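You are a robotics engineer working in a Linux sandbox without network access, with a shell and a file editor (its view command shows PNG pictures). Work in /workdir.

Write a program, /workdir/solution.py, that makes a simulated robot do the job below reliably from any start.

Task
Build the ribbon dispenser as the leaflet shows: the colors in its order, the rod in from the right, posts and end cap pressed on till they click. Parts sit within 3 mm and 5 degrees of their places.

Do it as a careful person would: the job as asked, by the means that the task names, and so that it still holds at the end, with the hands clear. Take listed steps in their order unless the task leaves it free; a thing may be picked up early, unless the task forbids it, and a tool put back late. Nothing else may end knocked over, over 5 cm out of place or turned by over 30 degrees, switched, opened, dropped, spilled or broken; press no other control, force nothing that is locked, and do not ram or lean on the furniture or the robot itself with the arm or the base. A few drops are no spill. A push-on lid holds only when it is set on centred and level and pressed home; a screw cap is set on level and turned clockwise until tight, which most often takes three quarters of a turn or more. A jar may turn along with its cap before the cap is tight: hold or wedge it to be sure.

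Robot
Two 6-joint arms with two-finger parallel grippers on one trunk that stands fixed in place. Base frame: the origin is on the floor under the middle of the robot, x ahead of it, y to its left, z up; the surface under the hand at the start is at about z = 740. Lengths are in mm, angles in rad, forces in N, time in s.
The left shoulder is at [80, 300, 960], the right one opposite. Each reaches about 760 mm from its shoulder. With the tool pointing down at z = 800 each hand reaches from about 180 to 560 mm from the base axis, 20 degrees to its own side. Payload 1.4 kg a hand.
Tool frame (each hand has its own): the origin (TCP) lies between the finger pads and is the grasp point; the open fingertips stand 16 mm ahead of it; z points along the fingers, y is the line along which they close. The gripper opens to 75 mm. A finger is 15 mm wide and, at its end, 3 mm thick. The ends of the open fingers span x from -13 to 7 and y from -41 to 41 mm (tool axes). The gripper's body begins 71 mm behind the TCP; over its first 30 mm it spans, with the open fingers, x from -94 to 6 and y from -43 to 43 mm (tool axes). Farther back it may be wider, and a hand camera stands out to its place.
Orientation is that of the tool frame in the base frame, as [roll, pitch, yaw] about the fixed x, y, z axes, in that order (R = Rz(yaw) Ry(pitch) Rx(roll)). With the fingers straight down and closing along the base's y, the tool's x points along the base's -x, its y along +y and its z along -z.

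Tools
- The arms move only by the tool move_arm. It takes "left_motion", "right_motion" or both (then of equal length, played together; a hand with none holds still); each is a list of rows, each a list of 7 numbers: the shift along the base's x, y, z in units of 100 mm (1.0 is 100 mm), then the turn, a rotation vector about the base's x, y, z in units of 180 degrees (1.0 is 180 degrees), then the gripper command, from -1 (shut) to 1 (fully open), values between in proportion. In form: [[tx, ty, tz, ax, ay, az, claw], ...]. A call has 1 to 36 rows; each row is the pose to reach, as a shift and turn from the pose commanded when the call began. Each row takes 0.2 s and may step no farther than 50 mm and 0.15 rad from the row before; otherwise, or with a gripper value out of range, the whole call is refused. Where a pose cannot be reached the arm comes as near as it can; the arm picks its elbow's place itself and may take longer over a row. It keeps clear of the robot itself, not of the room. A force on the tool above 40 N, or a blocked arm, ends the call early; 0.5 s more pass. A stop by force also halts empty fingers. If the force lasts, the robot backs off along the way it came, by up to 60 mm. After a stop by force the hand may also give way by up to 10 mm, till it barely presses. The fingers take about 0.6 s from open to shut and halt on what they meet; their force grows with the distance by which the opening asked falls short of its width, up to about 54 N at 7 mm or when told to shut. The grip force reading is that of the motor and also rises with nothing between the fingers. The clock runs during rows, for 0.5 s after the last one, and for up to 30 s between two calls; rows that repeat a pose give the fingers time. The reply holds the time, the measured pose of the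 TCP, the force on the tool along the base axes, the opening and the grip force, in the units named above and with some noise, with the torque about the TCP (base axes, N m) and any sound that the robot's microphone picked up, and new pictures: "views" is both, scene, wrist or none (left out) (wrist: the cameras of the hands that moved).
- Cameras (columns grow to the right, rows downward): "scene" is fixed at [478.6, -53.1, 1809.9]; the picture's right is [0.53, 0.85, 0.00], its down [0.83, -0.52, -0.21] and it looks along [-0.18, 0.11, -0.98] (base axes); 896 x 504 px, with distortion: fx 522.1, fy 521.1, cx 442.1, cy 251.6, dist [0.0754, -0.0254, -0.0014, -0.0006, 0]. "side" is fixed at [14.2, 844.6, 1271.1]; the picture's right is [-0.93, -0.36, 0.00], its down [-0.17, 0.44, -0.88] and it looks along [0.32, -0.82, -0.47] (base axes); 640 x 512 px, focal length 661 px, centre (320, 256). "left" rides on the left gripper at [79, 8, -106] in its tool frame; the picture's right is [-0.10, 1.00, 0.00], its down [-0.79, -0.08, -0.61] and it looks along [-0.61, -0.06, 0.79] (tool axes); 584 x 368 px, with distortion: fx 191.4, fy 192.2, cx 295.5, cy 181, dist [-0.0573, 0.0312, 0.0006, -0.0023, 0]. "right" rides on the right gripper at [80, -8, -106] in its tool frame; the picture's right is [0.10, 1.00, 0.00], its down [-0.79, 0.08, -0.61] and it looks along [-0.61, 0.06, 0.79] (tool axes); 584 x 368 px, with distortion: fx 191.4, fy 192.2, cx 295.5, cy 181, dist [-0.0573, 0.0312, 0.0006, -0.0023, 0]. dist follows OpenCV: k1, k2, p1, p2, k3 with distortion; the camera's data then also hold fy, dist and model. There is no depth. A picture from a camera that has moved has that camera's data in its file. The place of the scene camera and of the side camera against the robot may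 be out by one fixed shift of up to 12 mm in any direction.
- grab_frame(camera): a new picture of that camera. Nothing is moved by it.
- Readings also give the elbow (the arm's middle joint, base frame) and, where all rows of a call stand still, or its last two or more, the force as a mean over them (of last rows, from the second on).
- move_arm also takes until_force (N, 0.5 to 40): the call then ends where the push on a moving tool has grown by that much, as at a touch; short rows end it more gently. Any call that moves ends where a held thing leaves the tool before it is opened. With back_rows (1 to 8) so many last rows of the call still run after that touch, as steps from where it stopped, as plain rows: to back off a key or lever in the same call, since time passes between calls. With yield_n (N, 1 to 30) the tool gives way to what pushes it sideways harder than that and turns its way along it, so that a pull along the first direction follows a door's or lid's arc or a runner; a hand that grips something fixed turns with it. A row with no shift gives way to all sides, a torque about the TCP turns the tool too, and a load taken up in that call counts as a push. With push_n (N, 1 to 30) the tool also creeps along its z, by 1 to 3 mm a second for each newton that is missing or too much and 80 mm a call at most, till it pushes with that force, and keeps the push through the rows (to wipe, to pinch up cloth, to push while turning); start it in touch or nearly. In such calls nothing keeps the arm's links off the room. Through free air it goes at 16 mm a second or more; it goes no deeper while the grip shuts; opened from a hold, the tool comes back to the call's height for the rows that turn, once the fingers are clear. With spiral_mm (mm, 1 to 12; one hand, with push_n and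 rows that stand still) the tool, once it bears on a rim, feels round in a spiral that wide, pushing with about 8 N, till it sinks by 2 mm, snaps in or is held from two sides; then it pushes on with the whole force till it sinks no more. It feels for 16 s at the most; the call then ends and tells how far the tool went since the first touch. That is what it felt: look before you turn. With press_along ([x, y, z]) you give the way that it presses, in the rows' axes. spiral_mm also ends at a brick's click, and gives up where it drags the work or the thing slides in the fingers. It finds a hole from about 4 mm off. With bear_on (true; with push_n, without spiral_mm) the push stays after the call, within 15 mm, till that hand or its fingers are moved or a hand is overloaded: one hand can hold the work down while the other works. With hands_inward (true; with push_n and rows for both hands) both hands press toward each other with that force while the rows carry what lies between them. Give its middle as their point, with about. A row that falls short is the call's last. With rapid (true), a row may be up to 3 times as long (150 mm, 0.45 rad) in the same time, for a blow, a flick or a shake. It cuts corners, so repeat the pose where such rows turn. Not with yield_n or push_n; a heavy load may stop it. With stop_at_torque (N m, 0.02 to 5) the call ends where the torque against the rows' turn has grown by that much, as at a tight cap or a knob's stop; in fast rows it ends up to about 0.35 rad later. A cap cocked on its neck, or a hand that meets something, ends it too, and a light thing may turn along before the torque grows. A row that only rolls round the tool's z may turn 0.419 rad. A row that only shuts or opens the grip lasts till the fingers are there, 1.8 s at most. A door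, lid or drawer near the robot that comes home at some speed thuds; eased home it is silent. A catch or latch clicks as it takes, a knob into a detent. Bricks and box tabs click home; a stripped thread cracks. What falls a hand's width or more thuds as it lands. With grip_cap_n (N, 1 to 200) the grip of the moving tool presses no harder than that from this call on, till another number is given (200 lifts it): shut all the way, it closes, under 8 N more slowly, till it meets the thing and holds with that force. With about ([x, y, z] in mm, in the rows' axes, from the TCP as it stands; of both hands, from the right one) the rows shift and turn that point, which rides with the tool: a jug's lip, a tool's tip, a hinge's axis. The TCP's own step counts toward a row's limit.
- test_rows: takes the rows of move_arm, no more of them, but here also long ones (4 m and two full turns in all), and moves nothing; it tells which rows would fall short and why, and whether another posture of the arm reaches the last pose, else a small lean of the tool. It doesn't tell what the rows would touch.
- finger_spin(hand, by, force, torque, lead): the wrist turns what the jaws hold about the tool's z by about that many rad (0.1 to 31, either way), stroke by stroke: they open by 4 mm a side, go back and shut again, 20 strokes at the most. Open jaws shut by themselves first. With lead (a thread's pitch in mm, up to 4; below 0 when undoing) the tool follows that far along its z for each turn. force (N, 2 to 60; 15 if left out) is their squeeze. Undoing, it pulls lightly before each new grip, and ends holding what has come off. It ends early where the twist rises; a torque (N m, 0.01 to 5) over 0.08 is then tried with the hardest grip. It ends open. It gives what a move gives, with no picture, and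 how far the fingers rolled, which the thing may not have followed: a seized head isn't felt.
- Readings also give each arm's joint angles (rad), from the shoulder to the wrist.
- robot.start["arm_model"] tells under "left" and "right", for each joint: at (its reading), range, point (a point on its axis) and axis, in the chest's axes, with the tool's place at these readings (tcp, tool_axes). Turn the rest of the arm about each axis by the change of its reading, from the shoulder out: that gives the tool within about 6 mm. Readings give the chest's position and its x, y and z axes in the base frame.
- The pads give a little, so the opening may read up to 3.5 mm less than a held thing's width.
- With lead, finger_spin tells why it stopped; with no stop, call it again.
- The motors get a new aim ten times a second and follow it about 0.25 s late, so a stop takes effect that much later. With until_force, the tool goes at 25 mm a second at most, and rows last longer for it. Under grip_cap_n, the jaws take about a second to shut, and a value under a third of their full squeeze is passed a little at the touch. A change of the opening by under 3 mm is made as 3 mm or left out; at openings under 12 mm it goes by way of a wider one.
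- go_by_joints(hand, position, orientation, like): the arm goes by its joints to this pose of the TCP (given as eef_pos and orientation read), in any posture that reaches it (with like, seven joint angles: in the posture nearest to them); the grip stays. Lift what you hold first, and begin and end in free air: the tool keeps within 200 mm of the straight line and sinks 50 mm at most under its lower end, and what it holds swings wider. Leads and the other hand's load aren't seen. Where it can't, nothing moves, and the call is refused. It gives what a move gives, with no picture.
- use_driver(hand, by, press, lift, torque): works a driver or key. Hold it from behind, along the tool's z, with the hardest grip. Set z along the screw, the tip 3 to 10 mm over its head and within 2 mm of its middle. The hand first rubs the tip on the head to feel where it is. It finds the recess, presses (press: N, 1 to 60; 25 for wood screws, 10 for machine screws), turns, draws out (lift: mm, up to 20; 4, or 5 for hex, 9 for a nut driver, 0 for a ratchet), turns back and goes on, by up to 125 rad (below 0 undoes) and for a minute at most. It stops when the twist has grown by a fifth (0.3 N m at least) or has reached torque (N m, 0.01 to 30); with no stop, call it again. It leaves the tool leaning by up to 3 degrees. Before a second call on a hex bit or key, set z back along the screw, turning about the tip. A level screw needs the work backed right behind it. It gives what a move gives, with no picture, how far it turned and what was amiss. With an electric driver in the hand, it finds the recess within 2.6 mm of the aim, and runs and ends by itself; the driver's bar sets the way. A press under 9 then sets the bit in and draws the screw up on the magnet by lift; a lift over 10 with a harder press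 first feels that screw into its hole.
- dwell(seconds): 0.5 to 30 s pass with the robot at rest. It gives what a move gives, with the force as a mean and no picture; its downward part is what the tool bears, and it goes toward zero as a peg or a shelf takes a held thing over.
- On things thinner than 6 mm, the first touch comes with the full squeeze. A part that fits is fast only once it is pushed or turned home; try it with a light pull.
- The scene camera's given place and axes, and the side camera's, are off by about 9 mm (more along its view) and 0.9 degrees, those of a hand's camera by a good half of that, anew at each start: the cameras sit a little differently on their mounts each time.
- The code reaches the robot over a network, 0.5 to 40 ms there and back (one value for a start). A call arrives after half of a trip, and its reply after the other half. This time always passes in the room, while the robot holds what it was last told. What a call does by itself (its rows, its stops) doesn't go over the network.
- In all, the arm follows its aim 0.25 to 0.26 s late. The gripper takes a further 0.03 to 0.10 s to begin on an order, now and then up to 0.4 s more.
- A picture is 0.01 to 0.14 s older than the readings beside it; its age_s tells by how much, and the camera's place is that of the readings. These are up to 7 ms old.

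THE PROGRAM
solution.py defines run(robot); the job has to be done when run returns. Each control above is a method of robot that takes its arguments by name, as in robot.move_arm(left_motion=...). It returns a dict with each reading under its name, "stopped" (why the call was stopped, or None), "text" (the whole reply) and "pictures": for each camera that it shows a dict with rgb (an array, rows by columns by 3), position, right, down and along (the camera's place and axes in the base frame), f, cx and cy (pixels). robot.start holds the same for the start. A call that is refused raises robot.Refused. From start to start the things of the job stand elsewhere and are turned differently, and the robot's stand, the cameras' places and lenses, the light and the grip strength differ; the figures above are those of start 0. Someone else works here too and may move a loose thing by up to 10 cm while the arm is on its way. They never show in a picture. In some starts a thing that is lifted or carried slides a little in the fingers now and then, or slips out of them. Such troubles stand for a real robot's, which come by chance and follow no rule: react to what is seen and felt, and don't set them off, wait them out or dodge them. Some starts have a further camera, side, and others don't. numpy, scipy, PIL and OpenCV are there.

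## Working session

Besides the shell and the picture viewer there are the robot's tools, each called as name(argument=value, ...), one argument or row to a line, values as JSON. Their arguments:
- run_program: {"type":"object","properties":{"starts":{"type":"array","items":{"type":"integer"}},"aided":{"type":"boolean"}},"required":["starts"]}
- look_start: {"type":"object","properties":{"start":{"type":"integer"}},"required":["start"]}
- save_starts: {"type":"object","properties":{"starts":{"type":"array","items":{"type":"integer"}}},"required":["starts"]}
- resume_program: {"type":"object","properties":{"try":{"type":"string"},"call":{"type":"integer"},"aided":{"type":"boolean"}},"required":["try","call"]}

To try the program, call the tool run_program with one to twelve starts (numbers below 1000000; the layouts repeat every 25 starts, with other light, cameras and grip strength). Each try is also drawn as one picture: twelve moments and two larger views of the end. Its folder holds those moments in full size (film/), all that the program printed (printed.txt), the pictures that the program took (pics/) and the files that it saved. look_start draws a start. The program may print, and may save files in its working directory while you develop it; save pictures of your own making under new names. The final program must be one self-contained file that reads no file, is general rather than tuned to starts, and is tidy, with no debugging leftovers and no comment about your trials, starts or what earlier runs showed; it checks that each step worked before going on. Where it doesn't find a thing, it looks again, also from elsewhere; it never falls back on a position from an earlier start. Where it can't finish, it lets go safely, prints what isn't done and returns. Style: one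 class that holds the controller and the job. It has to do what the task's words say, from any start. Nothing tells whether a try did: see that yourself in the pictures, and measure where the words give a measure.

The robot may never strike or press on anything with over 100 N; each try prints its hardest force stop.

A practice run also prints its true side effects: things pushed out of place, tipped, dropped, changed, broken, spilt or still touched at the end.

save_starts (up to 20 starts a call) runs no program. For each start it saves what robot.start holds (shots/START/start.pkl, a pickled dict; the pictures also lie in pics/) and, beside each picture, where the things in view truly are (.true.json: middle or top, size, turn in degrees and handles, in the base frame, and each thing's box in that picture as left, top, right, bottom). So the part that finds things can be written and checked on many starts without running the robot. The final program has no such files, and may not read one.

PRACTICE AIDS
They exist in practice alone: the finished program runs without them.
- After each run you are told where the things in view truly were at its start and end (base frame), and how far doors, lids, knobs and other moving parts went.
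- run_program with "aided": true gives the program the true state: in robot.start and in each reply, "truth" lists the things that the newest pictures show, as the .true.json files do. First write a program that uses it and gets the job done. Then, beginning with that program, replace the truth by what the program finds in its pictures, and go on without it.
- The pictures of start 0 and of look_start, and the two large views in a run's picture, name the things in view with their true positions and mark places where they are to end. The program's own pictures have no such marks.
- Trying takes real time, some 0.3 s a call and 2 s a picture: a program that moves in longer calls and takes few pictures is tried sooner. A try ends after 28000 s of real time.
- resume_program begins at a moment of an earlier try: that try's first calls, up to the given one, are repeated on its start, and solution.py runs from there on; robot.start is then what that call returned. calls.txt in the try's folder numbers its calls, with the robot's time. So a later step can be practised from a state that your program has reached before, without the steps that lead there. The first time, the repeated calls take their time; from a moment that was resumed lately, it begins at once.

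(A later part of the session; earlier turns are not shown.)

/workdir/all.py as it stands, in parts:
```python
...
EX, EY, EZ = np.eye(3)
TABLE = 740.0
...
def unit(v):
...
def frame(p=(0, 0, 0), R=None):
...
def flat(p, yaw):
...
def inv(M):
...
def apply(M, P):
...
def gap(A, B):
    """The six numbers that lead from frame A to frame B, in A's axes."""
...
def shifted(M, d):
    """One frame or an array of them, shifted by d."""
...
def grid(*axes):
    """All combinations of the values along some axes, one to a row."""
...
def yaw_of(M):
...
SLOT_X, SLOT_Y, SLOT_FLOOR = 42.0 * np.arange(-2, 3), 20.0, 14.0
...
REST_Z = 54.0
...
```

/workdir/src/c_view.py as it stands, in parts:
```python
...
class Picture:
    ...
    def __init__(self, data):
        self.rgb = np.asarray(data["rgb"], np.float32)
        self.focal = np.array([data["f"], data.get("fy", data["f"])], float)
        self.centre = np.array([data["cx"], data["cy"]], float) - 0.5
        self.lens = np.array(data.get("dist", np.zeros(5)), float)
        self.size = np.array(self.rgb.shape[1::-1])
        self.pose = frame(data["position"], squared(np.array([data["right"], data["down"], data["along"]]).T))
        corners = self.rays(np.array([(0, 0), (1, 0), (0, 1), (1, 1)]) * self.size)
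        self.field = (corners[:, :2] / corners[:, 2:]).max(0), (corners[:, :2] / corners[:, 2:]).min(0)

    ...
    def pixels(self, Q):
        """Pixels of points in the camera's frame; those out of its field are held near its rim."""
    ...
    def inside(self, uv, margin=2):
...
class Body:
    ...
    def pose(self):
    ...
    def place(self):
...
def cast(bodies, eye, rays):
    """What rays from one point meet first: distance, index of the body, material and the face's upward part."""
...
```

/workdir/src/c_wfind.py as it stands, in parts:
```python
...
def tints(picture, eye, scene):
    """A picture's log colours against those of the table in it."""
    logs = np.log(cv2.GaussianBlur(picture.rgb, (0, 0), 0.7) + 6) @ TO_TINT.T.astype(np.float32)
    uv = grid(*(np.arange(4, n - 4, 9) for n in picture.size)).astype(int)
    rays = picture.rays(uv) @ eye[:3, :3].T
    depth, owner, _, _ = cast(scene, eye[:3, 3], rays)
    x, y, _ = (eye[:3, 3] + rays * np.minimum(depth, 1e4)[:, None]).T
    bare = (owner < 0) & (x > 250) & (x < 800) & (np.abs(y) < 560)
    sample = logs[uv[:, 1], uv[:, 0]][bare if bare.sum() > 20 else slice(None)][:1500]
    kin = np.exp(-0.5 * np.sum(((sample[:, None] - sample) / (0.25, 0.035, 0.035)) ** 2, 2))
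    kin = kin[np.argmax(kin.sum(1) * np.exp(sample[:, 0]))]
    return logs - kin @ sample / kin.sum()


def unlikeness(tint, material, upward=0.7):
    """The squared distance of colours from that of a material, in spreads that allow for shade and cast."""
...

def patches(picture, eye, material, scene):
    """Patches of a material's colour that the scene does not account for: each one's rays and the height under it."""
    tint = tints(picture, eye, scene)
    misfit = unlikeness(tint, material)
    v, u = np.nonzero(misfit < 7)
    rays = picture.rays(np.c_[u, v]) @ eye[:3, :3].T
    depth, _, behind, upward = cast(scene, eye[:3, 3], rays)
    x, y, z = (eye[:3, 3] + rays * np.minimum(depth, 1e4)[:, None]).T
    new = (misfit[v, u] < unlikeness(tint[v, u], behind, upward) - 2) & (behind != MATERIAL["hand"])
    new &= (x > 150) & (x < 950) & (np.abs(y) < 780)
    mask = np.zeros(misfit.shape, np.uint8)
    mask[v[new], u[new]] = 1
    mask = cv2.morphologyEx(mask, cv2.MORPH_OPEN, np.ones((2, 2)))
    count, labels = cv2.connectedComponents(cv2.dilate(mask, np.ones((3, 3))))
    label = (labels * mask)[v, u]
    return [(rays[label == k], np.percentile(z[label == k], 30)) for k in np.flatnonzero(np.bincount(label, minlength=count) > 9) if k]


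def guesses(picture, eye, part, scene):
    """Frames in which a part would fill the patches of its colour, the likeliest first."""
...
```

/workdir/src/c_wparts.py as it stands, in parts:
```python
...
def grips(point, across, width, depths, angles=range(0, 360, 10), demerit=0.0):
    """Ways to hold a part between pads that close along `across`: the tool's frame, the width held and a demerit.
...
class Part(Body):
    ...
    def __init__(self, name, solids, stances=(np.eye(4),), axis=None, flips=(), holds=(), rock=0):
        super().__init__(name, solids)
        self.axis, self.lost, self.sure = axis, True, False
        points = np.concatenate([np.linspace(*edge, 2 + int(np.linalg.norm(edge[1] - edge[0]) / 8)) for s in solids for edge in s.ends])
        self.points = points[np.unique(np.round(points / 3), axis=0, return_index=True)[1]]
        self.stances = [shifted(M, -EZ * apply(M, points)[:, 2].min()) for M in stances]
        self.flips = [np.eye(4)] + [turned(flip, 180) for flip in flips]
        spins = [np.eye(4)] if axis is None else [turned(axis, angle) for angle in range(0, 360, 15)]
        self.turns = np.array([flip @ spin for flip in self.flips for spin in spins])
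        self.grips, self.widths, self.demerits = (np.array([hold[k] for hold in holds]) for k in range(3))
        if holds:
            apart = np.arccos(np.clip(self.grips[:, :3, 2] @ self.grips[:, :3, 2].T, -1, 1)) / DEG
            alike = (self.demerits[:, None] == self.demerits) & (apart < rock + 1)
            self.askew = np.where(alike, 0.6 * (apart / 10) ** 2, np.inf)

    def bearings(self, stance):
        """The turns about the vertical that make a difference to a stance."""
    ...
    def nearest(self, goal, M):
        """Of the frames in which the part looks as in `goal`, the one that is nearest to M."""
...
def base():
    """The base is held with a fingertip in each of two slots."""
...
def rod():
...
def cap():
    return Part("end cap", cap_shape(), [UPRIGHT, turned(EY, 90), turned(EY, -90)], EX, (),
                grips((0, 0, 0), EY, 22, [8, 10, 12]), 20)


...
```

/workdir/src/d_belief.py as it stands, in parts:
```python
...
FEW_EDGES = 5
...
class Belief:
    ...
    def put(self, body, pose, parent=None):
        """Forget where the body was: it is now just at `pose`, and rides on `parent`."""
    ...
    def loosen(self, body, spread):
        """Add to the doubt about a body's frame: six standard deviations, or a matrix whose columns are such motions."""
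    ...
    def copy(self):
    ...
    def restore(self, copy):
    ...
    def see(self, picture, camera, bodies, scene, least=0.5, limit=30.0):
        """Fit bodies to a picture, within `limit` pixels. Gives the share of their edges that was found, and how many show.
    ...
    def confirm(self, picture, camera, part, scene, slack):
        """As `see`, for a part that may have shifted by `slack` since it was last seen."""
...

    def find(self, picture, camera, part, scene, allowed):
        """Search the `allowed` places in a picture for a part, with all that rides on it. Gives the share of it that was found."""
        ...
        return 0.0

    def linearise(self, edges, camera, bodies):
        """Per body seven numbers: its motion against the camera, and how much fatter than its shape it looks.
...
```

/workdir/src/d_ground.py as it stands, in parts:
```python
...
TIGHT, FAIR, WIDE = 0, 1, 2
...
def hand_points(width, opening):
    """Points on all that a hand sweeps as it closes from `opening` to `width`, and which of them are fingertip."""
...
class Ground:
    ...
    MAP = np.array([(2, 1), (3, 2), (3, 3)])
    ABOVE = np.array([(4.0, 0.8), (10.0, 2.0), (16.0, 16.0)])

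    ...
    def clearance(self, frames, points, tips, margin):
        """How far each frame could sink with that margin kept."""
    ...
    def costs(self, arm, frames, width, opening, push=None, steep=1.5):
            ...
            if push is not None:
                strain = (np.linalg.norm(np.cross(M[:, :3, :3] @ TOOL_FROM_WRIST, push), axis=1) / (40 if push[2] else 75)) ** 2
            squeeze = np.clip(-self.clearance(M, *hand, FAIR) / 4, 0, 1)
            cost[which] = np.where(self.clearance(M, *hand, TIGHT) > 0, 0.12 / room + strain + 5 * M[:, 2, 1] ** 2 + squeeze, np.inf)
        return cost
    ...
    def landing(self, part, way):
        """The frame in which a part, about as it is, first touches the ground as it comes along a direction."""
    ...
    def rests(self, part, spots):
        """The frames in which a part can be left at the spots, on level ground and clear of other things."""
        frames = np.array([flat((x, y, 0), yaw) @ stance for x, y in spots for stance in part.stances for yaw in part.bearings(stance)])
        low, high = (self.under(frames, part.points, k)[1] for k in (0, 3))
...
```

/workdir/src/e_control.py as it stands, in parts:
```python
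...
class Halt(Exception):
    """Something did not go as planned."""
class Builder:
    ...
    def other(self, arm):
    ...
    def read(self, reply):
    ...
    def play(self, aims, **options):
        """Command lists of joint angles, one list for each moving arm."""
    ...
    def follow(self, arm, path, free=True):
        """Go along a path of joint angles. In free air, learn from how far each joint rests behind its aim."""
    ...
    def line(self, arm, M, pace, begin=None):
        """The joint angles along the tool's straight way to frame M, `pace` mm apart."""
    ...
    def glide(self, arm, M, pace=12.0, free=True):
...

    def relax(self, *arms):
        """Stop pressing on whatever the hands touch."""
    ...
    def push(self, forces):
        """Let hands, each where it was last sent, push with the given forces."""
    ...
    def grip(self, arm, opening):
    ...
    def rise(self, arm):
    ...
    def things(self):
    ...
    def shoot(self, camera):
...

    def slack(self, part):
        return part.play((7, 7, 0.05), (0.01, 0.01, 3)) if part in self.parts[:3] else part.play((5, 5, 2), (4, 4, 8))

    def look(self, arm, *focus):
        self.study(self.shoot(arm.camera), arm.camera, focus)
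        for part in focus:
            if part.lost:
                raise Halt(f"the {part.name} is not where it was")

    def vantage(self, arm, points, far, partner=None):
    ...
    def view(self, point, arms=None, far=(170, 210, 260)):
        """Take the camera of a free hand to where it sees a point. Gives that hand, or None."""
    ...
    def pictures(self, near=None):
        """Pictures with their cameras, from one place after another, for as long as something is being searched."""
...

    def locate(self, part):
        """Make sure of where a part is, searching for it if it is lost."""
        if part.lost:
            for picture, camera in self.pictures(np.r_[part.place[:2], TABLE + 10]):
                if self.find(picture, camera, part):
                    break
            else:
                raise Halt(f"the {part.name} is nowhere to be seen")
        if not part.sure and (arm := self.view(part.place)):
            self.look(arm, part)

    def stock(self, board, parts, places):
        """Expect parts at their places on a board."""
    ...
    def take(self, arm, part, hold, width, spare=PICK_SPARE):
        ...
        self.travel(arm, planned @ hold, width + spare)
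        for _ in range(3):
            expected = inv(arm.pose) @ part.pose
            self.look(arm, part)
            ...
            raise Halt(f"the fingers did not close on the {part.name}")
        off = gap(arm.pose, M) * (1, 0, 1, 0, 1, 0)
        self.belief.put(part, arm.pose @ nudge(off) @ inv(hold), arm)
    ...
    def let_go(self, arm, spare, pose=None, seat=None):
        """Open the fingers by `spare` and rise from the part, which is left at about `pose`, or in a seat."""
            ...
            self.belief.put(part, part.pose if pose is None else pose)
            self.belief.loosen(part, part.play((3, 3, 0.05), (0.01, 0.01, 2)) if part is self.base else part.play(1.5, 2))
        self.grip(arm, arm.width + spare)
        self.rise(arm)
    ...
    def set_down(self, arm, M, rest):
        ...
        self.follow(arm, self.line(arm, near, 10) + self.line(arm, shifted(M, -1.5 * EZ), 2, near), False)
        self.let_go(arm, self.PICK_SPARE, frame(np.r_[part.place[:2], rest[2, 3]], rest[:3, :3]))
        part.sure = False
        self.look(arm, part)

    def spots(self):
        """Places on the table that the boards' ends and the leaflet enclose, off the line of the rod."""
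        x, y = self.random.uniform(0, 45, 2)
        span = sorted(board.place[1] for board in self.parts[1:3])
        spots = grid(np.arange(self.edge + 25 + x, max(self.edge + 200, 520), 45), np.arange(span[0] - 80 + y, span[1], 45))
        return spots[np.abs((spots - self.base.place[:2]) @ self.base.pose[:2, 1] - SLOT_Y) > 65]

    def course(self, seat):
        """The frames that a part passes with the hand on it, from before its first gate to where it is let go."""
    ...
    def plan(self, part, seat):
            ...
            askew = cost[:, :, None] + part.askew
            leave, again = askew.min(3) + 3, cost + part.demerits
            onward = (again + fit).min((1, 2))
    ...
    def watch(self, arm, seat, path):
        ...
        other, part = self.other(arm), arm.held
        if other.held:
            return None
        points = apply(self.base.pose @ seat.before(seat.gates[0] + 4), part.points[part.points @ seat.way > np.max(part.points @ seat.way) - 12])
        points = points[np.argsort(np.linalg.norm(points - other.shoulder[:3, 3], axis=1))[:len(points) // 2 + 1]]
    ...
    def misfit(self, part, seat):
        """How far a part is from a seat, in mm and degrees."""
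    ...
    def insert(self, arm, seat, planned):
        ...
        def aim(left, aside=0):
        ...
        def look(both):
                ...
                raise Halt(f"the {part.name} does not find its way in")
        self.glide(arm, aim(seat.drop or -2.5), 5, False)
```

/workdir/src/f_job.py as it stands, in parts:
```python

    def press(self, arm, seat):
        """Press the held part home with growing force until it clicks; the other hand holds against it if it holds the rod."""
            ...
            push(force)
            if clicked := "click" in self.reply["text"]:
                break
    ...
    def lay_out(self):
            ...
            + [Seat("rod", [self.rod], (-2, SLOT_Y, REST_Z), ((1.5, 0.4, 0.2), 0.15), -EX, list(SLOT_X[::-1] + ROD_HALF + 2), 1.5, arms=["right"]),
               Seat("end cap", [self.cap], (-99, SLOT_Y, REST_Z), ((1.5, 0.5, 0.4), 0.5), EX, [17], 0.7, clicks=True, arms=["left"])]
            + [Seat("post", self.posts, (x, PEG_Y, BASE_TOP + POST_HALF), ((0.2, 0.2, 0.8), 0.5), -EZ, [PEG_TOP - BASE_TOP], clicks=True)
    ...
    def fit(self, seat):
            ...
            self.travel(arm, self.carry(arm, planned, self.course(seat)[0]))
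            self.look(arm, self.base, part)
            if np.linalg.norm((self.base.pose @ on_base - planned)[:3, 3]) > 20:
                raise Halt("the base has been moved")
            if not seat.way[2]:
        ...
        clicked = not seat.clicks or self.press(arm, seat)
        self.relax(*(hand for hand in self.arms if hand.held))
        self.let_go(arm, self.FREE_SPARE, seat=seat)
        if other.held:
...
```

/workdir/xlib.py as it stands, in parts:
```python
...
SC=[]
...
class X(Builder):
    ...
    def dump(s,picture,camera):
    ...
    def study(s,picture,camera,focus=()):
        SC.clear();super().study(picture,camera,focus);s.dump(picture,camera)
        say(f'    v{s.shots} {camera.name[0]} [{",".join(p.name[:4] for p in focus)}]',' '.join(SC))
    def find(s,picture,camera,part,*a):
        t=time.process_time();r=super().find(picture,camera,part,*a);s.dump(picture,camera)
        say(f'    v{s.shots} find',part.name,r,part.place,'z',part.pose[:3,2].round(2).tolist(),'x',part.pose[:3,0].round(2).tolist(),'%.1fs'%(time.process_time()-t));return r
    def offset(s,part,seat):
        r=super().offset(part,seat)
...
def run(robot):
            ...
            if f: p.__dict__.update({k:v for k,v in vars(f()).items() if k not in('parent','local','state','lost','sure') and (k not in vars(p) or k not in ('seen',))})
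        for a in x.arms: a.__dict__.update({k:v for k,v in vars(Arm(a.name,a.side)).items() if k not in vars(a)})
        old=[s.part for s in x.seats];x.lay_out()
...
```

View /workdir/tmp/a.png

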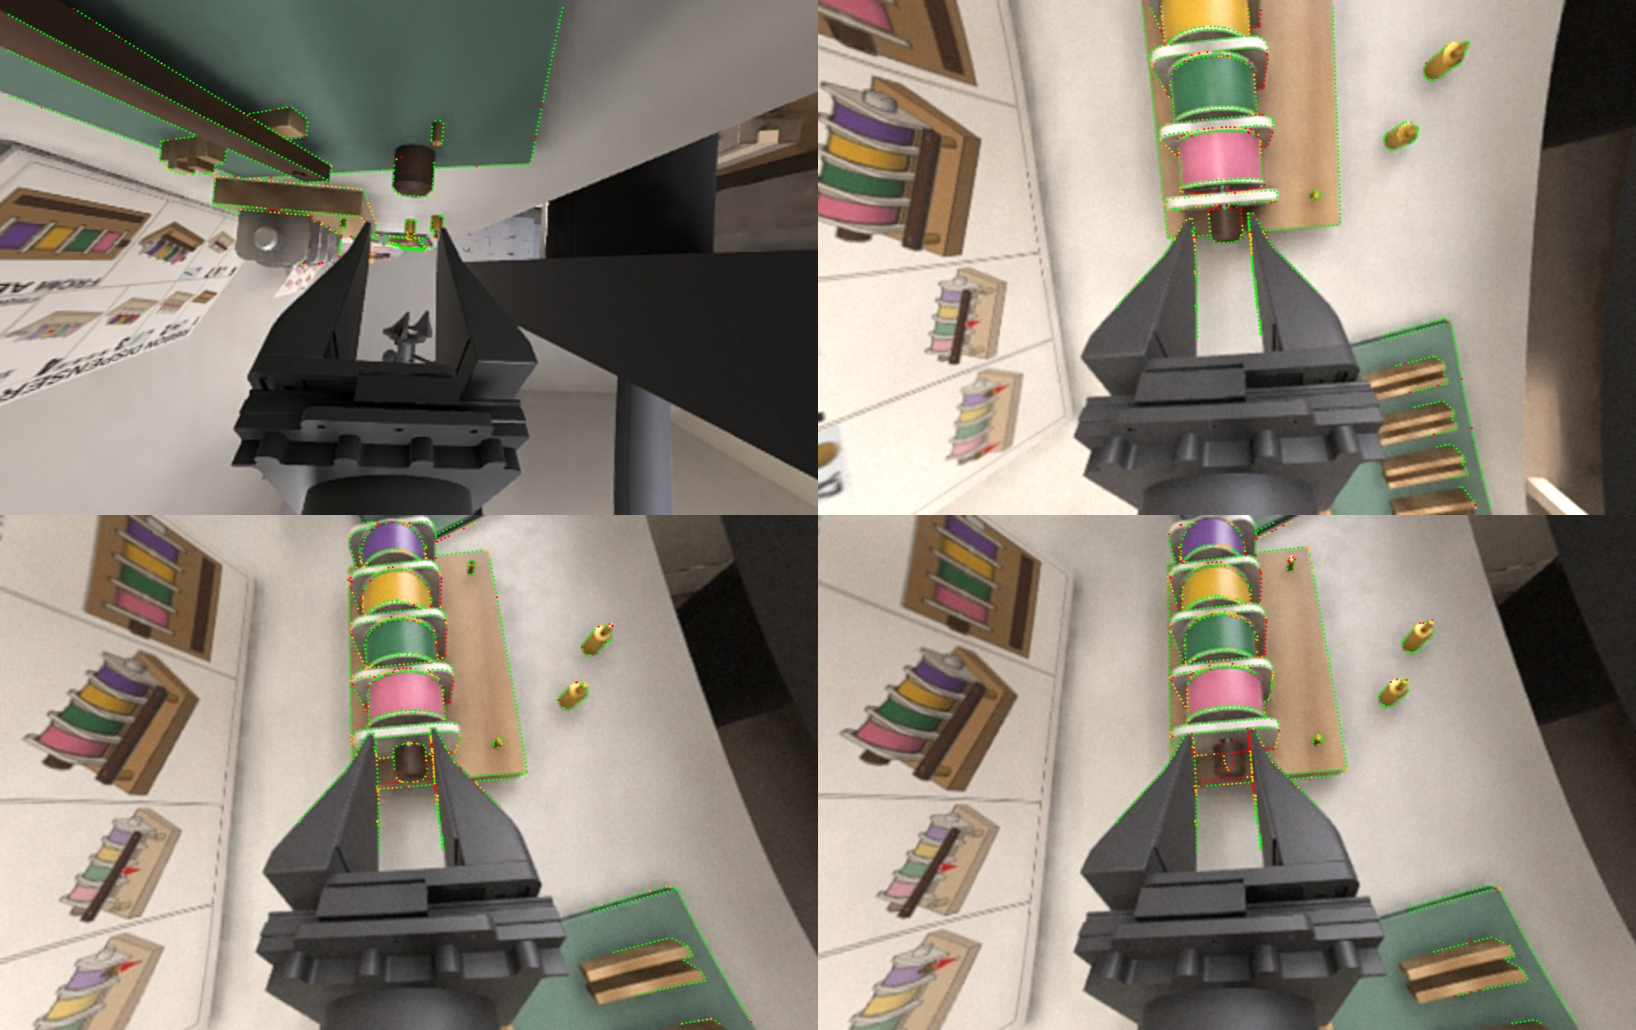

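```bash
cd /workdir && python3 - <<'E'
s=open('src/c_view.py').read()
s=s.replace("""        self.size = np.array(self.rgb.shape[1::-1])
""","""        self.size, self.tint = np.array(self.rgb.shape[1::-1]), None
""")
open('src/c_view.py','w').write(s)

s=open('src/c_wfind.py').read()
s=s.replace('''    """A picture's log colours against those of the table in it."""
''','''    """A picture's log colours against those of the table in it."""
    if picture.tint is not None:
        return picture.tint
''')
s=s.replace("""    return logs - kin @ sample / kin.sum()
""","""    picture.tint = logs - kin @ sample / kin.sum()
    return picture.tint
""")
s=s.replace('''def patches(''','''def colour_gain(picture, eye, part, others):
    """How much better a part accounts for the colours within its outline than what lies behind it, in squares of 3 pixels."""
    uv = picture.pixels(apply(inv(eye), part.points))
    pitch = max(np.sqrt(np.prod(np.ptp(uv, axis=0)) / 1200), 1.0)
    uv = grid(*(np.arange(low, high + 1, pitch) for low, high in zip(uv.min(0), uv.max(0))))
    uv = uv[picture.inside(uv)]
    if not len(uv):
        return 0.0
    rays, tint = picture.rays(uv) @ eye[:3, :3].T, picture.read(uv[None], tints(picture, eye, others))[0]
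    far, _, *behind = cast(others, eye[:3, 3], rays)
    near, owner, *own = cast([part], eye[:3, 3], rays)
    gain = np.minimum(unlikeness(tint, *behind), 10) - np.minimum(unlikeness(tint, *own), 10)
    return gain[(owner == 0) & (near < far)].sum() / 10 * (pitch / 3) ** 2


def patches(''')
open('src/c_wfind.py','w').write(s)

s=open('src/d_belief.py').read()
old=s[s.index("    def find(self"):s.index("    def linearise(")]
s=s.replace(old,"")
open('src/d_belief.py','w').write(s)

s=open('src/d_ground.py').read()
s=s.replace("ABOVE = np.array([(4.0, 0.8), (10.0, 2.0), (16.0, 16.0)])","ABOVE = np.array([(4.0, 1.0), (10.0, 2.0), (16.0, 16.0)])")
s=s.replace("""            squeeze = np.clip(-self.clearance(M, *hand, FAIR) / 4, 0, 1)
            cost[which] = np.where(self.clearance(M, *hand, TIGHT) > 0,""","""            tight = self.clearance(M, *hand, TIGHT)
            squeeze = np.clip(-self.clearance(M, *hand, FAIR) / 4, 0, 1) + np.clip(1 - tight / 1.5, 0, 1)
            cost[which] = np.where(tight > 0,""")
s=s.replace("(40 if push[2] else 75)","(45 if push[2] else 90)")
s=s.replace('''clear of other things."""
        frames = np.array([flat((x, y, 0), yaw) @ stance for x, y in spots for stance in part.stances for yaw in part.bearings(stance)])''','''clear of other things."""
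        frames = np.array([flat((x, y, 0), yaw) @ stance for x, y in spots for stance in part.stances for yaw in part.bearings(stance)])''')
open('src/d_ground.py','w').write(s)

s=open('src/c_wparts.py').read()
s=s.replace("grips((0, 0, 0), EY, 22, [8, 10, 12]), 20)","grips((0, 0, 0), EY, 22, [8, 10, 11.5, 13]), 20)")
s=s.replace("""        self.axis, self.lost, self.sure = axis, True, False
""","""        self.axis, self.lost, self.sure = axis, True, False
        self.level = len(stances) == 1 and axis is None
""")
open('src/c_wparts.py','w').write(s)

s=open('src/e_control.py').read()
old=s[s.index("    def find(self"):s.index("    def slack(")]
new='''    def merit(self, picture, camera, part, share, count):
        """How much of a picture speaks for a part where it is believed to be, given the share of its edges that was found."""
        gain = colour_gain(picture, camera.pose, part, [body for body in self.scene() if body is not part])
        return count * (2 * share - 1) + gain

    def suppose(self, picture, camera, part, M, ground):
        """Try a guess at a part's frame against a picture. Gives its merit."""
        scene = self.scene(part)
        group = [part] + [body for body in scene if body.parent is part]
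        self.belief.put(part, M)
        self.belief.loosen(part, part.play((6, 6, 0.1), (0.03, 0.03, 4)) if part.level else part.play((4, 4, 2), (3, 3, 12)))
        if self.belief.see(picture, camera, group, scene, limit=8.0 if part.level else 4.5)[0] < 0.5:
            return 0.0
        if part.level:
            self.belief.put(part, flat((*part.place[:2], TABLE), yaw_of(part.pose)))
            self.belief.loosen(part, part.play((40, 40, 0.1), (0.03, 0.03, 5)))
        else:
            self.belief.put(part, ground.landing(part, unit(part.place - camera.place)))
            self.belief.loosen(part, part.play((15, 15, 0.5), (1.5, 1.5, 8)))
        share, count = self.belief.see(picture, camera, group, scene, limit=4.5)
        return self.merit(picture, camera, part, share, count) if share >= 0.55 else 0.0

    def find(self, picture, camera, part, beat=4.0, within=np.inf):
        """Search a picture for a part, `within` so many mm of where it was, with more than a given merit. Gives whether it was found."""
        others = [body for body in self.scene() if part not in body.line()]
        twins = [body.place for body in others if body.name == part.name]
        was, ground, before, best = part.place, self.ground(part), self.belief.copy(), None
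        for M in [M for M in guesses(picture, camera.pose, part, others) if np.linalg.norm((M[:3, 3] - was)[:2]) < within][:40]:
            merit = self.suppose(picture, camera, part, M, ground)
            if merit > beat and all(np.linalg.norm(part.place - twin) > 12 for twin in twins):
                beat, best = merit, self.belief.copy()
            self.belief.restore(before)
        if best:
            self.belief.restore(best)
            part.lost, part.sure = False, camera.parent is not None and np.linalg.norm(part.place - camera.place) < 330
        return best is not None

    def check(self, picture, camera, part):
        """Whether a picture bears out where a part is. One that fails once is unsure, and lost if it fails again."""
        if part.parent in self.arms:
            for size in (1, 3):
                slack = part.play((4, 0.3 / size, 4), (0.5 / size, 8, 0.5 / size), part.parent.pose) * size
                if self.belief.confirm(picture, camera, part, self.scene(), slack)[0] >= 0.5:
                    break
            return True
        share, count = self.belief.confirm(picture, camera, part, self.scene(), self.slack(part))
        if part.sure and (share >= 0.55 or count < 3 * FEW_EDGES):
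            return True
        if part.sure and not part.level:
            part.sure = False
            return False
        stay = 1.3 * max(self.merit(picture, camera, part, share, count), 0) + 4
        if self.find(picture, camera, part, stay, 30 if share >= 0.5 else np.inf):
            return True
        part.lost = share < 0.5 and count > 3 * FEW_EDGES and not part.sure
        part.sure = share >= 0.5
        return part.sure

    def study(self, picture, camera, focus=()):
        """Fit everything to a picture, and check the parts in `focus`. Gives those of them that fail."""
        missed = []
        for part in self.parts:
            if part in focus and not part.lost:
                missed += [] if self.check(picture, camera, part) else [part]
            elif part in self.things() and (part.sure or part.level):
                self.belief.see(picture, camera, [part], self.scene())
        return missed

'''
s=s.replace(old,new)
s=s.replace("if part in self.parts[:3] else part.play((5, 5, 2)","if part.level else part.play((5, 5, 2)")
s=s.replace("""        self.study(self.shoot(arm.camera), arm.camera, focus)
        for part in focus:
            if part.lost:
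                raise Halt(f"the {part.name} is not where it was")
""","""        for part in self.study(self.shoot(arm.camera), arm.camera, focus):
            raise Halt(f"the {part.name} is not where it was")
""")
old=s[s.index("    def locate("):s.index("    def stock(")]
new='''    def locate(self, part):
        """Make sure of where a part is, searching for it if it is lost."""
        for _ in range(4):
            if part.lost and not any(self.find(*shot, part) for shot in self.pictures(np.r_[part.place[:2], TABLE + 10])):
                break
            if not part.sure and (arm := self.view(part.place)):
                self.study(self.shoot(arm.camera), arm.camera, [part])
            if part.sure:
                return
        raise Halt(f"the {part.name} is nowhere to be seen")

'''
s=s.replace(old,new)
old=s[s.index("        for _ in range(3):\n            near = shifted(M, 8"):s.index("        off = gap(arm.pose, M)")]
new='''        lowest = min(self.ground(part).clearance(M[None], *hand_points(width, min(width + spare, 75)), TIGHT)[0] + 0.3, 2)
        for _ in range(3):
            near = shifted(M, 8 * EZ)
            self.follow(arm, self.line(arm, hover, 12) + self.line(arm, near, 12, hover) + self.line(arm, M, 4, near), False)
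            if self.home_in(arm, M, (2.5, 2.5, 1.6), -max(lowest, 0.3)):
                break
            hover = shifted(M, 14 * EZ)
        else:
            self.rise(arm)
            part.sure = False
            raise Halt(f"the hand does not get to the {part.name}")
        self.grip(arm, 0)
        if not width - 4.5 < arm.width < width + 2.5:
            self.let_go(arm, width + spare - arm.width)
            part.sure = False
            raise Halt(f"the fingers did not close on the {part.name}")
'''
s=s.replace(old,new)
s=s.replace('''    def relax(self''','''    def home_in(self, arm, M, within, lowest=-np.inf):
        """Correct a small miss of frame M until it is `within` bounds along the room's axes, and not lower than `lowest`."""
        for tries in range(4):
            miss = arm.place - M[:3, 3]
            if np.all(np.abs(miss) < within) and miss[2] > lowest:
                return True
            if tries == 3 or np.linalg.norm(miss) > 5:
                return False
            self.glide(arm, shifted(M, -0.3 * tries * miss), 4, False)

    def relax(self''')
s=s.replace("""        self.let_go(arm, self.PICK_SPARE, frame(np.r_[part.place[:2], rest[2, 3]], rest[:3, :3]))
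        part.sure = False
        self.look(arm, part)
""","""        lying = part.nearest(rest, part.pose)
        self.let_go(arm, self.PICK_SPARE, frame(np.r_[part.place[:2], lying[2, 3]], lying[:3, :3]))
        part.sure = False
        self.look(arm, part)
""")
s=s.replace("else part.play(1.5, 2))\n        self.grip","else part.play((3, 3, 0.3), (1, 1, 5)))\n        self.grip")
old=s[s.index("    def spots("):s.index("    def course(")]
new='''    def spots(self):
        """Places between the arms where parts can be left, off the line of the rod."""
        x, y = self.random.uniform(0, 35, 2)
        spots = grid(np.arange(self.edge + 20 + x, max(self.edge + 200, 520), 35), np.arange(y - 230, 230, 35))
        return spots[np.abs((spots - self.base.place[:2]) @ self.base.pose[:2, 1] - SLOT_Y) > 55]

'''
s=s.replace(old,new)
s=s.replace("leave, again = askew.min(3) + 3, cost + part.demerits","leave, again = askew.min(3) + np.where(np.abs(rests[:, 2, 2:3, None]) > 0.9, 3, 4.5), cost + part.demerits")
s=s.replace("""        self.glide(arm, aim(seat.drop or -2.5), 5, False)
""","""        self.glide(arm, aim(seat.drop or -2.5), 5, False)
        if seat.drop:
            self.home_in(arm, aim(seat.drop), (1.5, 0.8, 3))
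""")
open('src/e_control.py','w').write(s)

s=open('src/f_job.py').read()
s=s.replace('''clicked := "click" in self.reply["text"]''','''clicked := self.heard("snap", "click")''')
s=s.replace('''    def press(self, arm, seat):''','''    def heard(self, *sounds):
        return any(line.startswith("heard") and sound in line for line in self.reply["text"].splitlines() for sound in sounds)

    def press(self, arm, seat):''')
s=s.replace("""        self.relax(*(hand for hand in self.arms if hand.held))
""","")
s=s.replace("""        if other.held:
            self.let_go(other,""","""        if other.held:
            self.push({other: np.zeros(3)})
            self.let_go(other,""")
s=s.replace("(-99, SLOT_Y, REST_Z)","(-102.5, SLOT_Y, REST_Z)").replace("EX, [17], 0.7","EX, [13.5], 0.7")
s=s.replace("""        self.look(arm, self.base, part)
        shift, turn = self.misfit(part, seat)
""","""        self.study(self.shoot(arm.camera), arm.camera, [self.base, part])
        self.locate(part)
        shift, turn = self.misfit(part, seat)
""")
open('src/f_job.py','w').write(s)

s=open('xlib.py').read()
s=s.replace("SC.clear();super().study(picture,camera,focus);s.dump(picture,camera)","SC.clear();r=super().study(picture,camera,focus);s.dump(picture,camera)")
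s=s.replace("""' '.join(SC))
    def find""","""' '.join(SC),'MISSED '+r[0].name if r else '');return r
    def merit(s,picture,camera,part,share,count):
        r=super().merit(picture,camera,part,share,count);s.merits.append((round(r),round(share*10),round(count)));return r
    merits=[]
    def find""")
s=s.replace("'%.1fs'%(time.process_time()-t));return r\n    def offset","'%.1fs'%(time.process_time()-t),sorted(set(s.merits))[::-1][:3],[round(v) for v in a if v<1e4]);s.merits.clear();return r\n    def offset")
s=s.replace("""        for a in x.arms: a.__dict__""","""        for p in x.parts[1:3]: p.level=True
        for a in x.arms: a.__dict__""")
open('xlib.py','w').write(s)
s=open('off.py').read()
s=s.replace("    for a in x.arms:","    for p in x.parts[1:3]: p.level=True\n    for a in x.arms:")
open('off.py','w').write(s)
E
./mk.sh; echo /workdir/runs/016_start23/state0262.pkl > resume.txt
```

```text
(no output)
```

resume_program(
  try="016_start23",
  call=262,
  aided=true,
)

```text
start 23: the program ran to its end; ended at 626 s after 99 calls; force stops 0; side effects: none; picture: runs/017_start23/film.png
truly, at the start (base frame, mm): dispenser base middle [401.0, 89.0, 758.0], turned -100.0 degrees; white divider middle [235.0, 471.0, 779.0], turned -79.0 degrees; white divider middle [243.0, 426.0, 779.0], turned -79.0 degrees; white divider middle [252.0, 380.0, 779.0], turned -79.0 degrees; white divider middle [261.0, 335.0, 779.0], turned -79.0 degrees; white divider middle [269.0, 290.0, 779.0], turned -79.0 degrees; pink ribbon spool middle [372.0, 371.0, 776.0], turned 11.0 degrees; green ribbon spool middle [384.0, 308.0, 776.0], turned 11.0 degrees; yellow ribbon spool middle [348.0, 496.0, 776.0], turned 11.0 degrees; purple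 ribbon spool middle [360.0, 433.0, 776.0], turned 11.0 degrees; spool rod middle [434.0, -232.0, 764.0], turned -156.0 degrees; dark guide bar middle [374.0, -257.0, 760.0], turned -66.0 degrees; rod end cap middle [334.0, -356.0, 759.0], turned 24.0 degrees; brass guide post middle [241.0, -189.0, 756.0], turned -20.0 degrees; brass guide post middle [240.0, -244.0, 756.0], turned 167.0 degrees; rod board middle [369.0, -259.0, 752.0], turned -66.0 degrees
truly, at the end (base frame, mm): dispenser base middle [391.0, 38.0, 758.0], turned -91.0 degrees; white divider middle [409.0, -47.0, 785.0], turned -91.0 degrees; white divider middle [410.0, -5.0, 785.0], turned -91.0 degrees; white divider middle [411.0, 37.0, 785.0], turned -91.0 degrees; white divider middle [411.0, 80.0, 785.0], turned -91.0 degrees; white divider middle [412.0, 121.0, 785.0], turned -91.0 degrees; pink ribbon spool middle [412.0, 98.0, 794.0], turned -1.0 degrees; green ribbon spool middle [411.0, 59.0, 794.0], turned -1.0 degrees; yellow ribbon spool middle [412.0, 18.0, 794.0], turned 179.0 degrees; purple ribbon spool middle [411.0, -26.0, 794.0], turned -2.0 degrees; spool rod middle [410.0, 37.0, 794.0], turned -1.0 degrees; dark guide bar middle [343.0, 38.0, 791.0], turned 89.0 degrees; rod end cap middle [412.0, 138.0, 794.0], turned -1.0 degrees; brass guide post middle [345.0, 123.0, 781.0], turned -105.0 degrees; brass guide post middle [342.0, -45.0, 781.0], turned -4.0 degrees; spool board middle [306.0, 391.0, 750.0], turned -79.0 degrees
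```

```bash
cd /workdir && cut -c1-200 runs/017_start23/log.txt | grep -v '^    v[0-9]* [lr] ' | head -150
```

```text
resumed /workdir/runs/016_start23/state0262.pkl
262 427s fit end cap
262 427s prepare end cap end cap
  plan -> (right <2 0 12|yaw 0 lean -10 side 0> 22 <312 217 763|yaw 180 lean -10 side -14> <314 220 750|yaw 180 lean -180 side 0>) 6.7s
262 427s take right end cap <2 0 12|yaw 0 lean -10 side 0> 22
262 427s park left
    shut 20.6 51.0
        truth rod end cap [334, -356, 778] 23.0 90
268 447s set_down right <312 217 763|yaw 180 lean -10 side -14> <314 220 750|yaw 180 lean -180 side 0>
        truth rod end cap [446, -19, 849] 97.0 110
        truth dispenser leaflet [673, 103, 873] -93.0 0
        truth rod end cap [317, 223, 769] 124.0 96
        truth spool board [306, 391, 750] -79.0 0
        truth rod end cap [315, 222, 752] 124.0 96
        truth rod end cap [312, 220, 751] 92.0 90
    v82 find end cap False [311.6 220.7 751. ] z [-0.0, -0.26, 0.96] x [-1.0, -0.01, -0.0] 0.4s [(32, 10, 35), (31, 10, 34), (27, 8, 40)] [44, 30]
  plan -> (left <-5 -2 8|yaw -180 lean -30 side -15> 22 <411 145 803|yaw 89 lean -29 side 0> None) 6.7s
275 464s take left end cap <-5 -2 8|yaw -180 lean -30 side -15> 22 16
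275 464s park right
    shut 20.8 51.1
        truth rod end cap [314, 219, 766] 89.0 89
        truth rod end cap [411, 176, 793] 177.0 89
        truth rod end cap [411, 179, 795] 178.0 89
286 495s take right rod <102 2 8|yaw 0 lean -20 side -14> 22.0 13
    shut 20.6 51.1
        truth purple ribbon spool [411, -25, 795] -12.0 94
        truth spool rod [410, 40, 795] 179.0 90
       [('r', [412.6, -59.0, 799.7], [-0.8, -1.5, -0.7], [-0.09, 0.0, 0.01])]
291 505s insert left end cap <411 145 803|yaw 89 lean -29 side 0>
      off 39.1 [ 0.  -0.7 -0.8] F [ 0.8  0.2 -0.1]
        truth rod end cap [412, 159, 796] 178.0 89
      off 19.0 [ 0.  -0.1 -0.3] F [ 0.3 -0.3  0.6]
        truth rod end cap [412, 147, 796] 178.0 89
      off 6.6 [ 0.  -0.2  0.1] F [ 1.4  0.5 -0.3]
        truth rod end cap [412, 142, 795] 177.0 89
295 510s press left end cap
       [('l', [412.2, 147.2, 804.0], [0.4, 5.2, -0.2], [0.01, 0.04, -0.05]), ('r', [412.6, -58.7, 800.0], [-0.5, -4.9, -0.6], [-0.01, 0.0, -0.03])]
       [('l', [411.8, 145.9, 804.5], [-0.3, 8.7, 1.0], [0.06, 0.03, -0.01]), ('r', [413.0, -57.9, 800.2], [-1.3, -10.1, 1.0], [-0.04, -0.04, 0.06])]
       [('l', [411.6, 145.0, 804.5], [1.1, 12.9, -0.2], [0.14, 0.05, -0.03]), ('r', [413.3, -56.5, 800.4], [-1.0, -12.3, 0.9], [-0.11, 0.0, 0.01])]
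   ! 299 heard: snap
       [('l', [411.1, 143.4, 805.4], [1.3, 14.6, -0.2], [0.12, 0.01, 0.04]), ('r', [413.5, -55.3, 800.9], [0.6, -16.4, 0.1], [-0.15, -0.02, 0.13])]
        truth rod end cap [411, 140, 796] 177.0 89
       [('l', [410.8, 145.3, 804.5], [0.2, 0.6, -1.0], [-0.06, 0.02, 0.04]), ('r', [412.3, -58.3, 799.9], [-1.6, -1.8, -0.2], [0.04, 0.01, 0.07])]
       [('r', [412.4, -59.8, 799.3], [0.7, -0.4, 1.1], [-0.06, 0.01, -0.01])]
        truth rod end cap [412, 137, 794] 179.0 90
    misfit end cap [ 2.  -0.6  0. ] [ 0. -0. -0.] doubt [0.3 0.3 0.4 0.  0.5 0.5]
306 525s fit post
306 525s prepare post post
  plan -> (left <-1 1 6|yaw -59 lean 10 side 0> 16 <343 124 787|yaw -75 lean 9 side 0> None) 0.1s
306 525s take left post <-1 1 6|yaw -59 lean 10 side 0> 16 16
    shut 14.5 51.1
        truth brass guide post [268, 82, 769] -89.0 0
        truth brass guide post [344, 121, 809] -106.0 0
314 541s insert left post <343 124 787|yaw -75 lean 9 side 0>
      off 27.8 [1.4 0.2 0. ] F [-1.1  0.3 -0.6]
        truth brass guide post [343, 121, 796] -106.0 0
      off 15.0 [ 0.9 -1.   0. ] F [-0.4 -0.1  0. ]
        truth brass guide post [343, 122, 794] -106.0 0
      off 12.8 [ 0. -1.  0.] F [ 0.6 -0.7 -0.8]
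        truth brass guide post [344, 122, 785] -105.0 1
      off 4.0 [-0.  0.  0.] F [ 0.5 -0.8  0.1]
        truth brass guide post [344, 123, 782] -105.0 1
319 546s press left post
       [('l', [343.5, 124.7, 788.3], [-0.9, 0.1, 8.8], [-0.02, 0.04, 0.0])]
   ! 321 heard: snap
       [('l', [343.0, 125.3, 786.7], [-0.7, -0.2, 9.2], [-0.02, -0.02, -0.03])]
       [('l', [343.4, 125.1, 787.4], [-0.2, 0.0, 5.6], [-0.02, -0.07, -0.01])]
    misfit post [-0.   0.1 -0.1] [ 0. -0. -0.] doubt [0.2 0.2 0.6 0.5 0.5 0. ]
325 554s fit post
325 554s prepare post post
  plan -> (right <0 -1 4|yaw 75 lean 10 side 0> 16 <342 -46 785|yaw 134 lean 10 side 0> None) 0.1s
325 554s take right post <0 -1 4|yaw 75 lean 10 side 0> 16 16
325 554s park left
    shut 14.9 50.7
        truth brass guide post [233, 28, 768] -46.0 1
        truth brass guide post [339, -47, 808] -4.0 1
334 577s insert right post <342 -46 785|yaw 134 lean 10 side 0>
      off 27.0 [ 1.6 -2.8  0. ] F [ 0.   0.  -0.2]
        truth brass guide post [341, -45, 795] -4.0 0
      off 14.0 [-0.4 -0.5  0. ] F [0.5 0.2 0.9]
        truth brass guide post [342, -46, 784] -4.0 0
      off 3.0 [ 0.1 -0.4  0. ] F [ 0.1 -0.8  1. ]
        truth brass guide post [342, -45, 782] -4.0 0
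338 581s press right post
       [('r', [343.9, -47.4, 784.9], [-1.2, 0.6, 8.4], [0.01, 0.02, -0.02])]
       [('r', [343.6, -47.4, 784.2], [-0.2, 0.1, 11.0], [-0.03, 0.04, -0.01])]
   ! 341 heard: snap
       [('r', [342.9, -47.5, 783.1], [-0.7, 0.1, 13.5], [-0.05, 0.01, 0.04])]
       [('r', [343.9, -47.3, 784.6], [0.3, 0.8, 6.2], [-0.03, 0.05, 0.04])]
    misfit post [-0.  -0.   0.1] [ 0. -0. -0.] doubt [0.2 0.2 0.5 0.5 0.5 0. ]
345 590s fit bar
345 590s prepare bar bar
  plan -> (right <0 0 8|yaw 0 lean 0 side 0> 18 <342 38 797|yaw 89 lean 0 side 0> None) 0.0s
345 590s take right bar <0 0 8|yaw 0 lean 0 side 0> 18 16
    shut 17.0 50.6
        truth dark guide bar [372, -258, 776] -67.0 0
        truth dark guide bar [343, 37, 819] 89.0 0
353 613s insert right bar <342 38 797|yaw 89 lean 0 side 0>
      off 29.2 [ 1.2 -0.   0. ] F [ 0.3 -0.1  0.2]
        truth dark guide bar [343, 37, 804] 89.0 0
      off 13.9 [ 1.1 -0.3  0. ] F [ 0.4 -0.6  0.4]
        truth dark guide bar [343, 38, 792] 89.0 1
      off 1.9 [ 0.6 -0.5  0. ] F [-1.1 -0.9  0.3]
    misfit bar [-0.1 -0.3  0.3] [ 0.1 -0.2  0. ] doubt [0.5 0.2 0.4 0.5 0.3 0.1]
360 620s park left
360 620s park right
    misfit divider [-0.3  0.1 -0.8] [-0.  -0.5 -0.2] doubt [0.1 0.1 0.1 0.1 0.1 0.1]
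    misfit divider [ 0.  -0.2 -0.2] [-0.   0.2 -0.1] doubt [0.1 0.1 0.1 0.1 0.1 0.1]
    misfit divider [ 0.1  0.2 -0.3] [-0.1 -0.1  0. ] doubt [0.1 0.1 0.1 0.1 0.1 0.1]
    misfit divider [ 0.1 -0.1 -0.4] [ 0.  -0.1 -0.2] doubt [0.1 0.1 0.1 0.1 0.1 0.1]
    misfit divider [ 0.4 -0.2 -0.3] [-0.2  0.1 -0.1] doubt [0.1 0.1 0.1 0.1 0.1 0.1]
    misfit pink spool [ 2.2 -0.6 -0.1] [-0.  -0.3 -0.3] doubt [0.1 0.1 0.1 0.  0.1 0.1]
    misfit green spool [ 0.   0.  -0.5] [-0.  -0.5 -0.1] doubt [0.1 0.1 0.1 0.  0.1 0.1]
    misfit yellow spool [-1.2  1.  -0. ] [ 0.   0.3 -0. ] doubt [0.1 0.1 0.1 0.  0.2 0.1]
    misfit purple spool [ 1.   1.1 -0.1] [ 0.  -0.1 -0.5] doubt [0.1 0.1 0.1 0.  0.1 0.1]
    misfit rod [ 1.3 -0.3 -0.1] [-0.   0.  -0.1] doubt [0.2 0.3 0.2 0.  0.1 0.1]
    misfit end cap [ 1.6 -0.3 -0.7] [-0.   0.3 -0. ] doubt [0.2 0.2 0.2 0.  0.4 0.4]
    misfit post [-0.1  0.1 -0. ] [ 0. -0.  0.] doubt [0.1 0.2 0.2 0.5 0.4 0. ]
    misfit post [ 0.  -0.   0.1] [ 0. -0. -0.] doubt [0.2 0.2 0.5 0.5 0.5 0. ]
    misfit bar [-0.1 -0.3  0.3] [ 0.1 -0.2  0. ] doubt [0.5 0.2 0.4 0.5 0.3 0.1]
END 14 99 pictures, cpu 20.502289195
```

View /workdir/runs/017_start23/film.png

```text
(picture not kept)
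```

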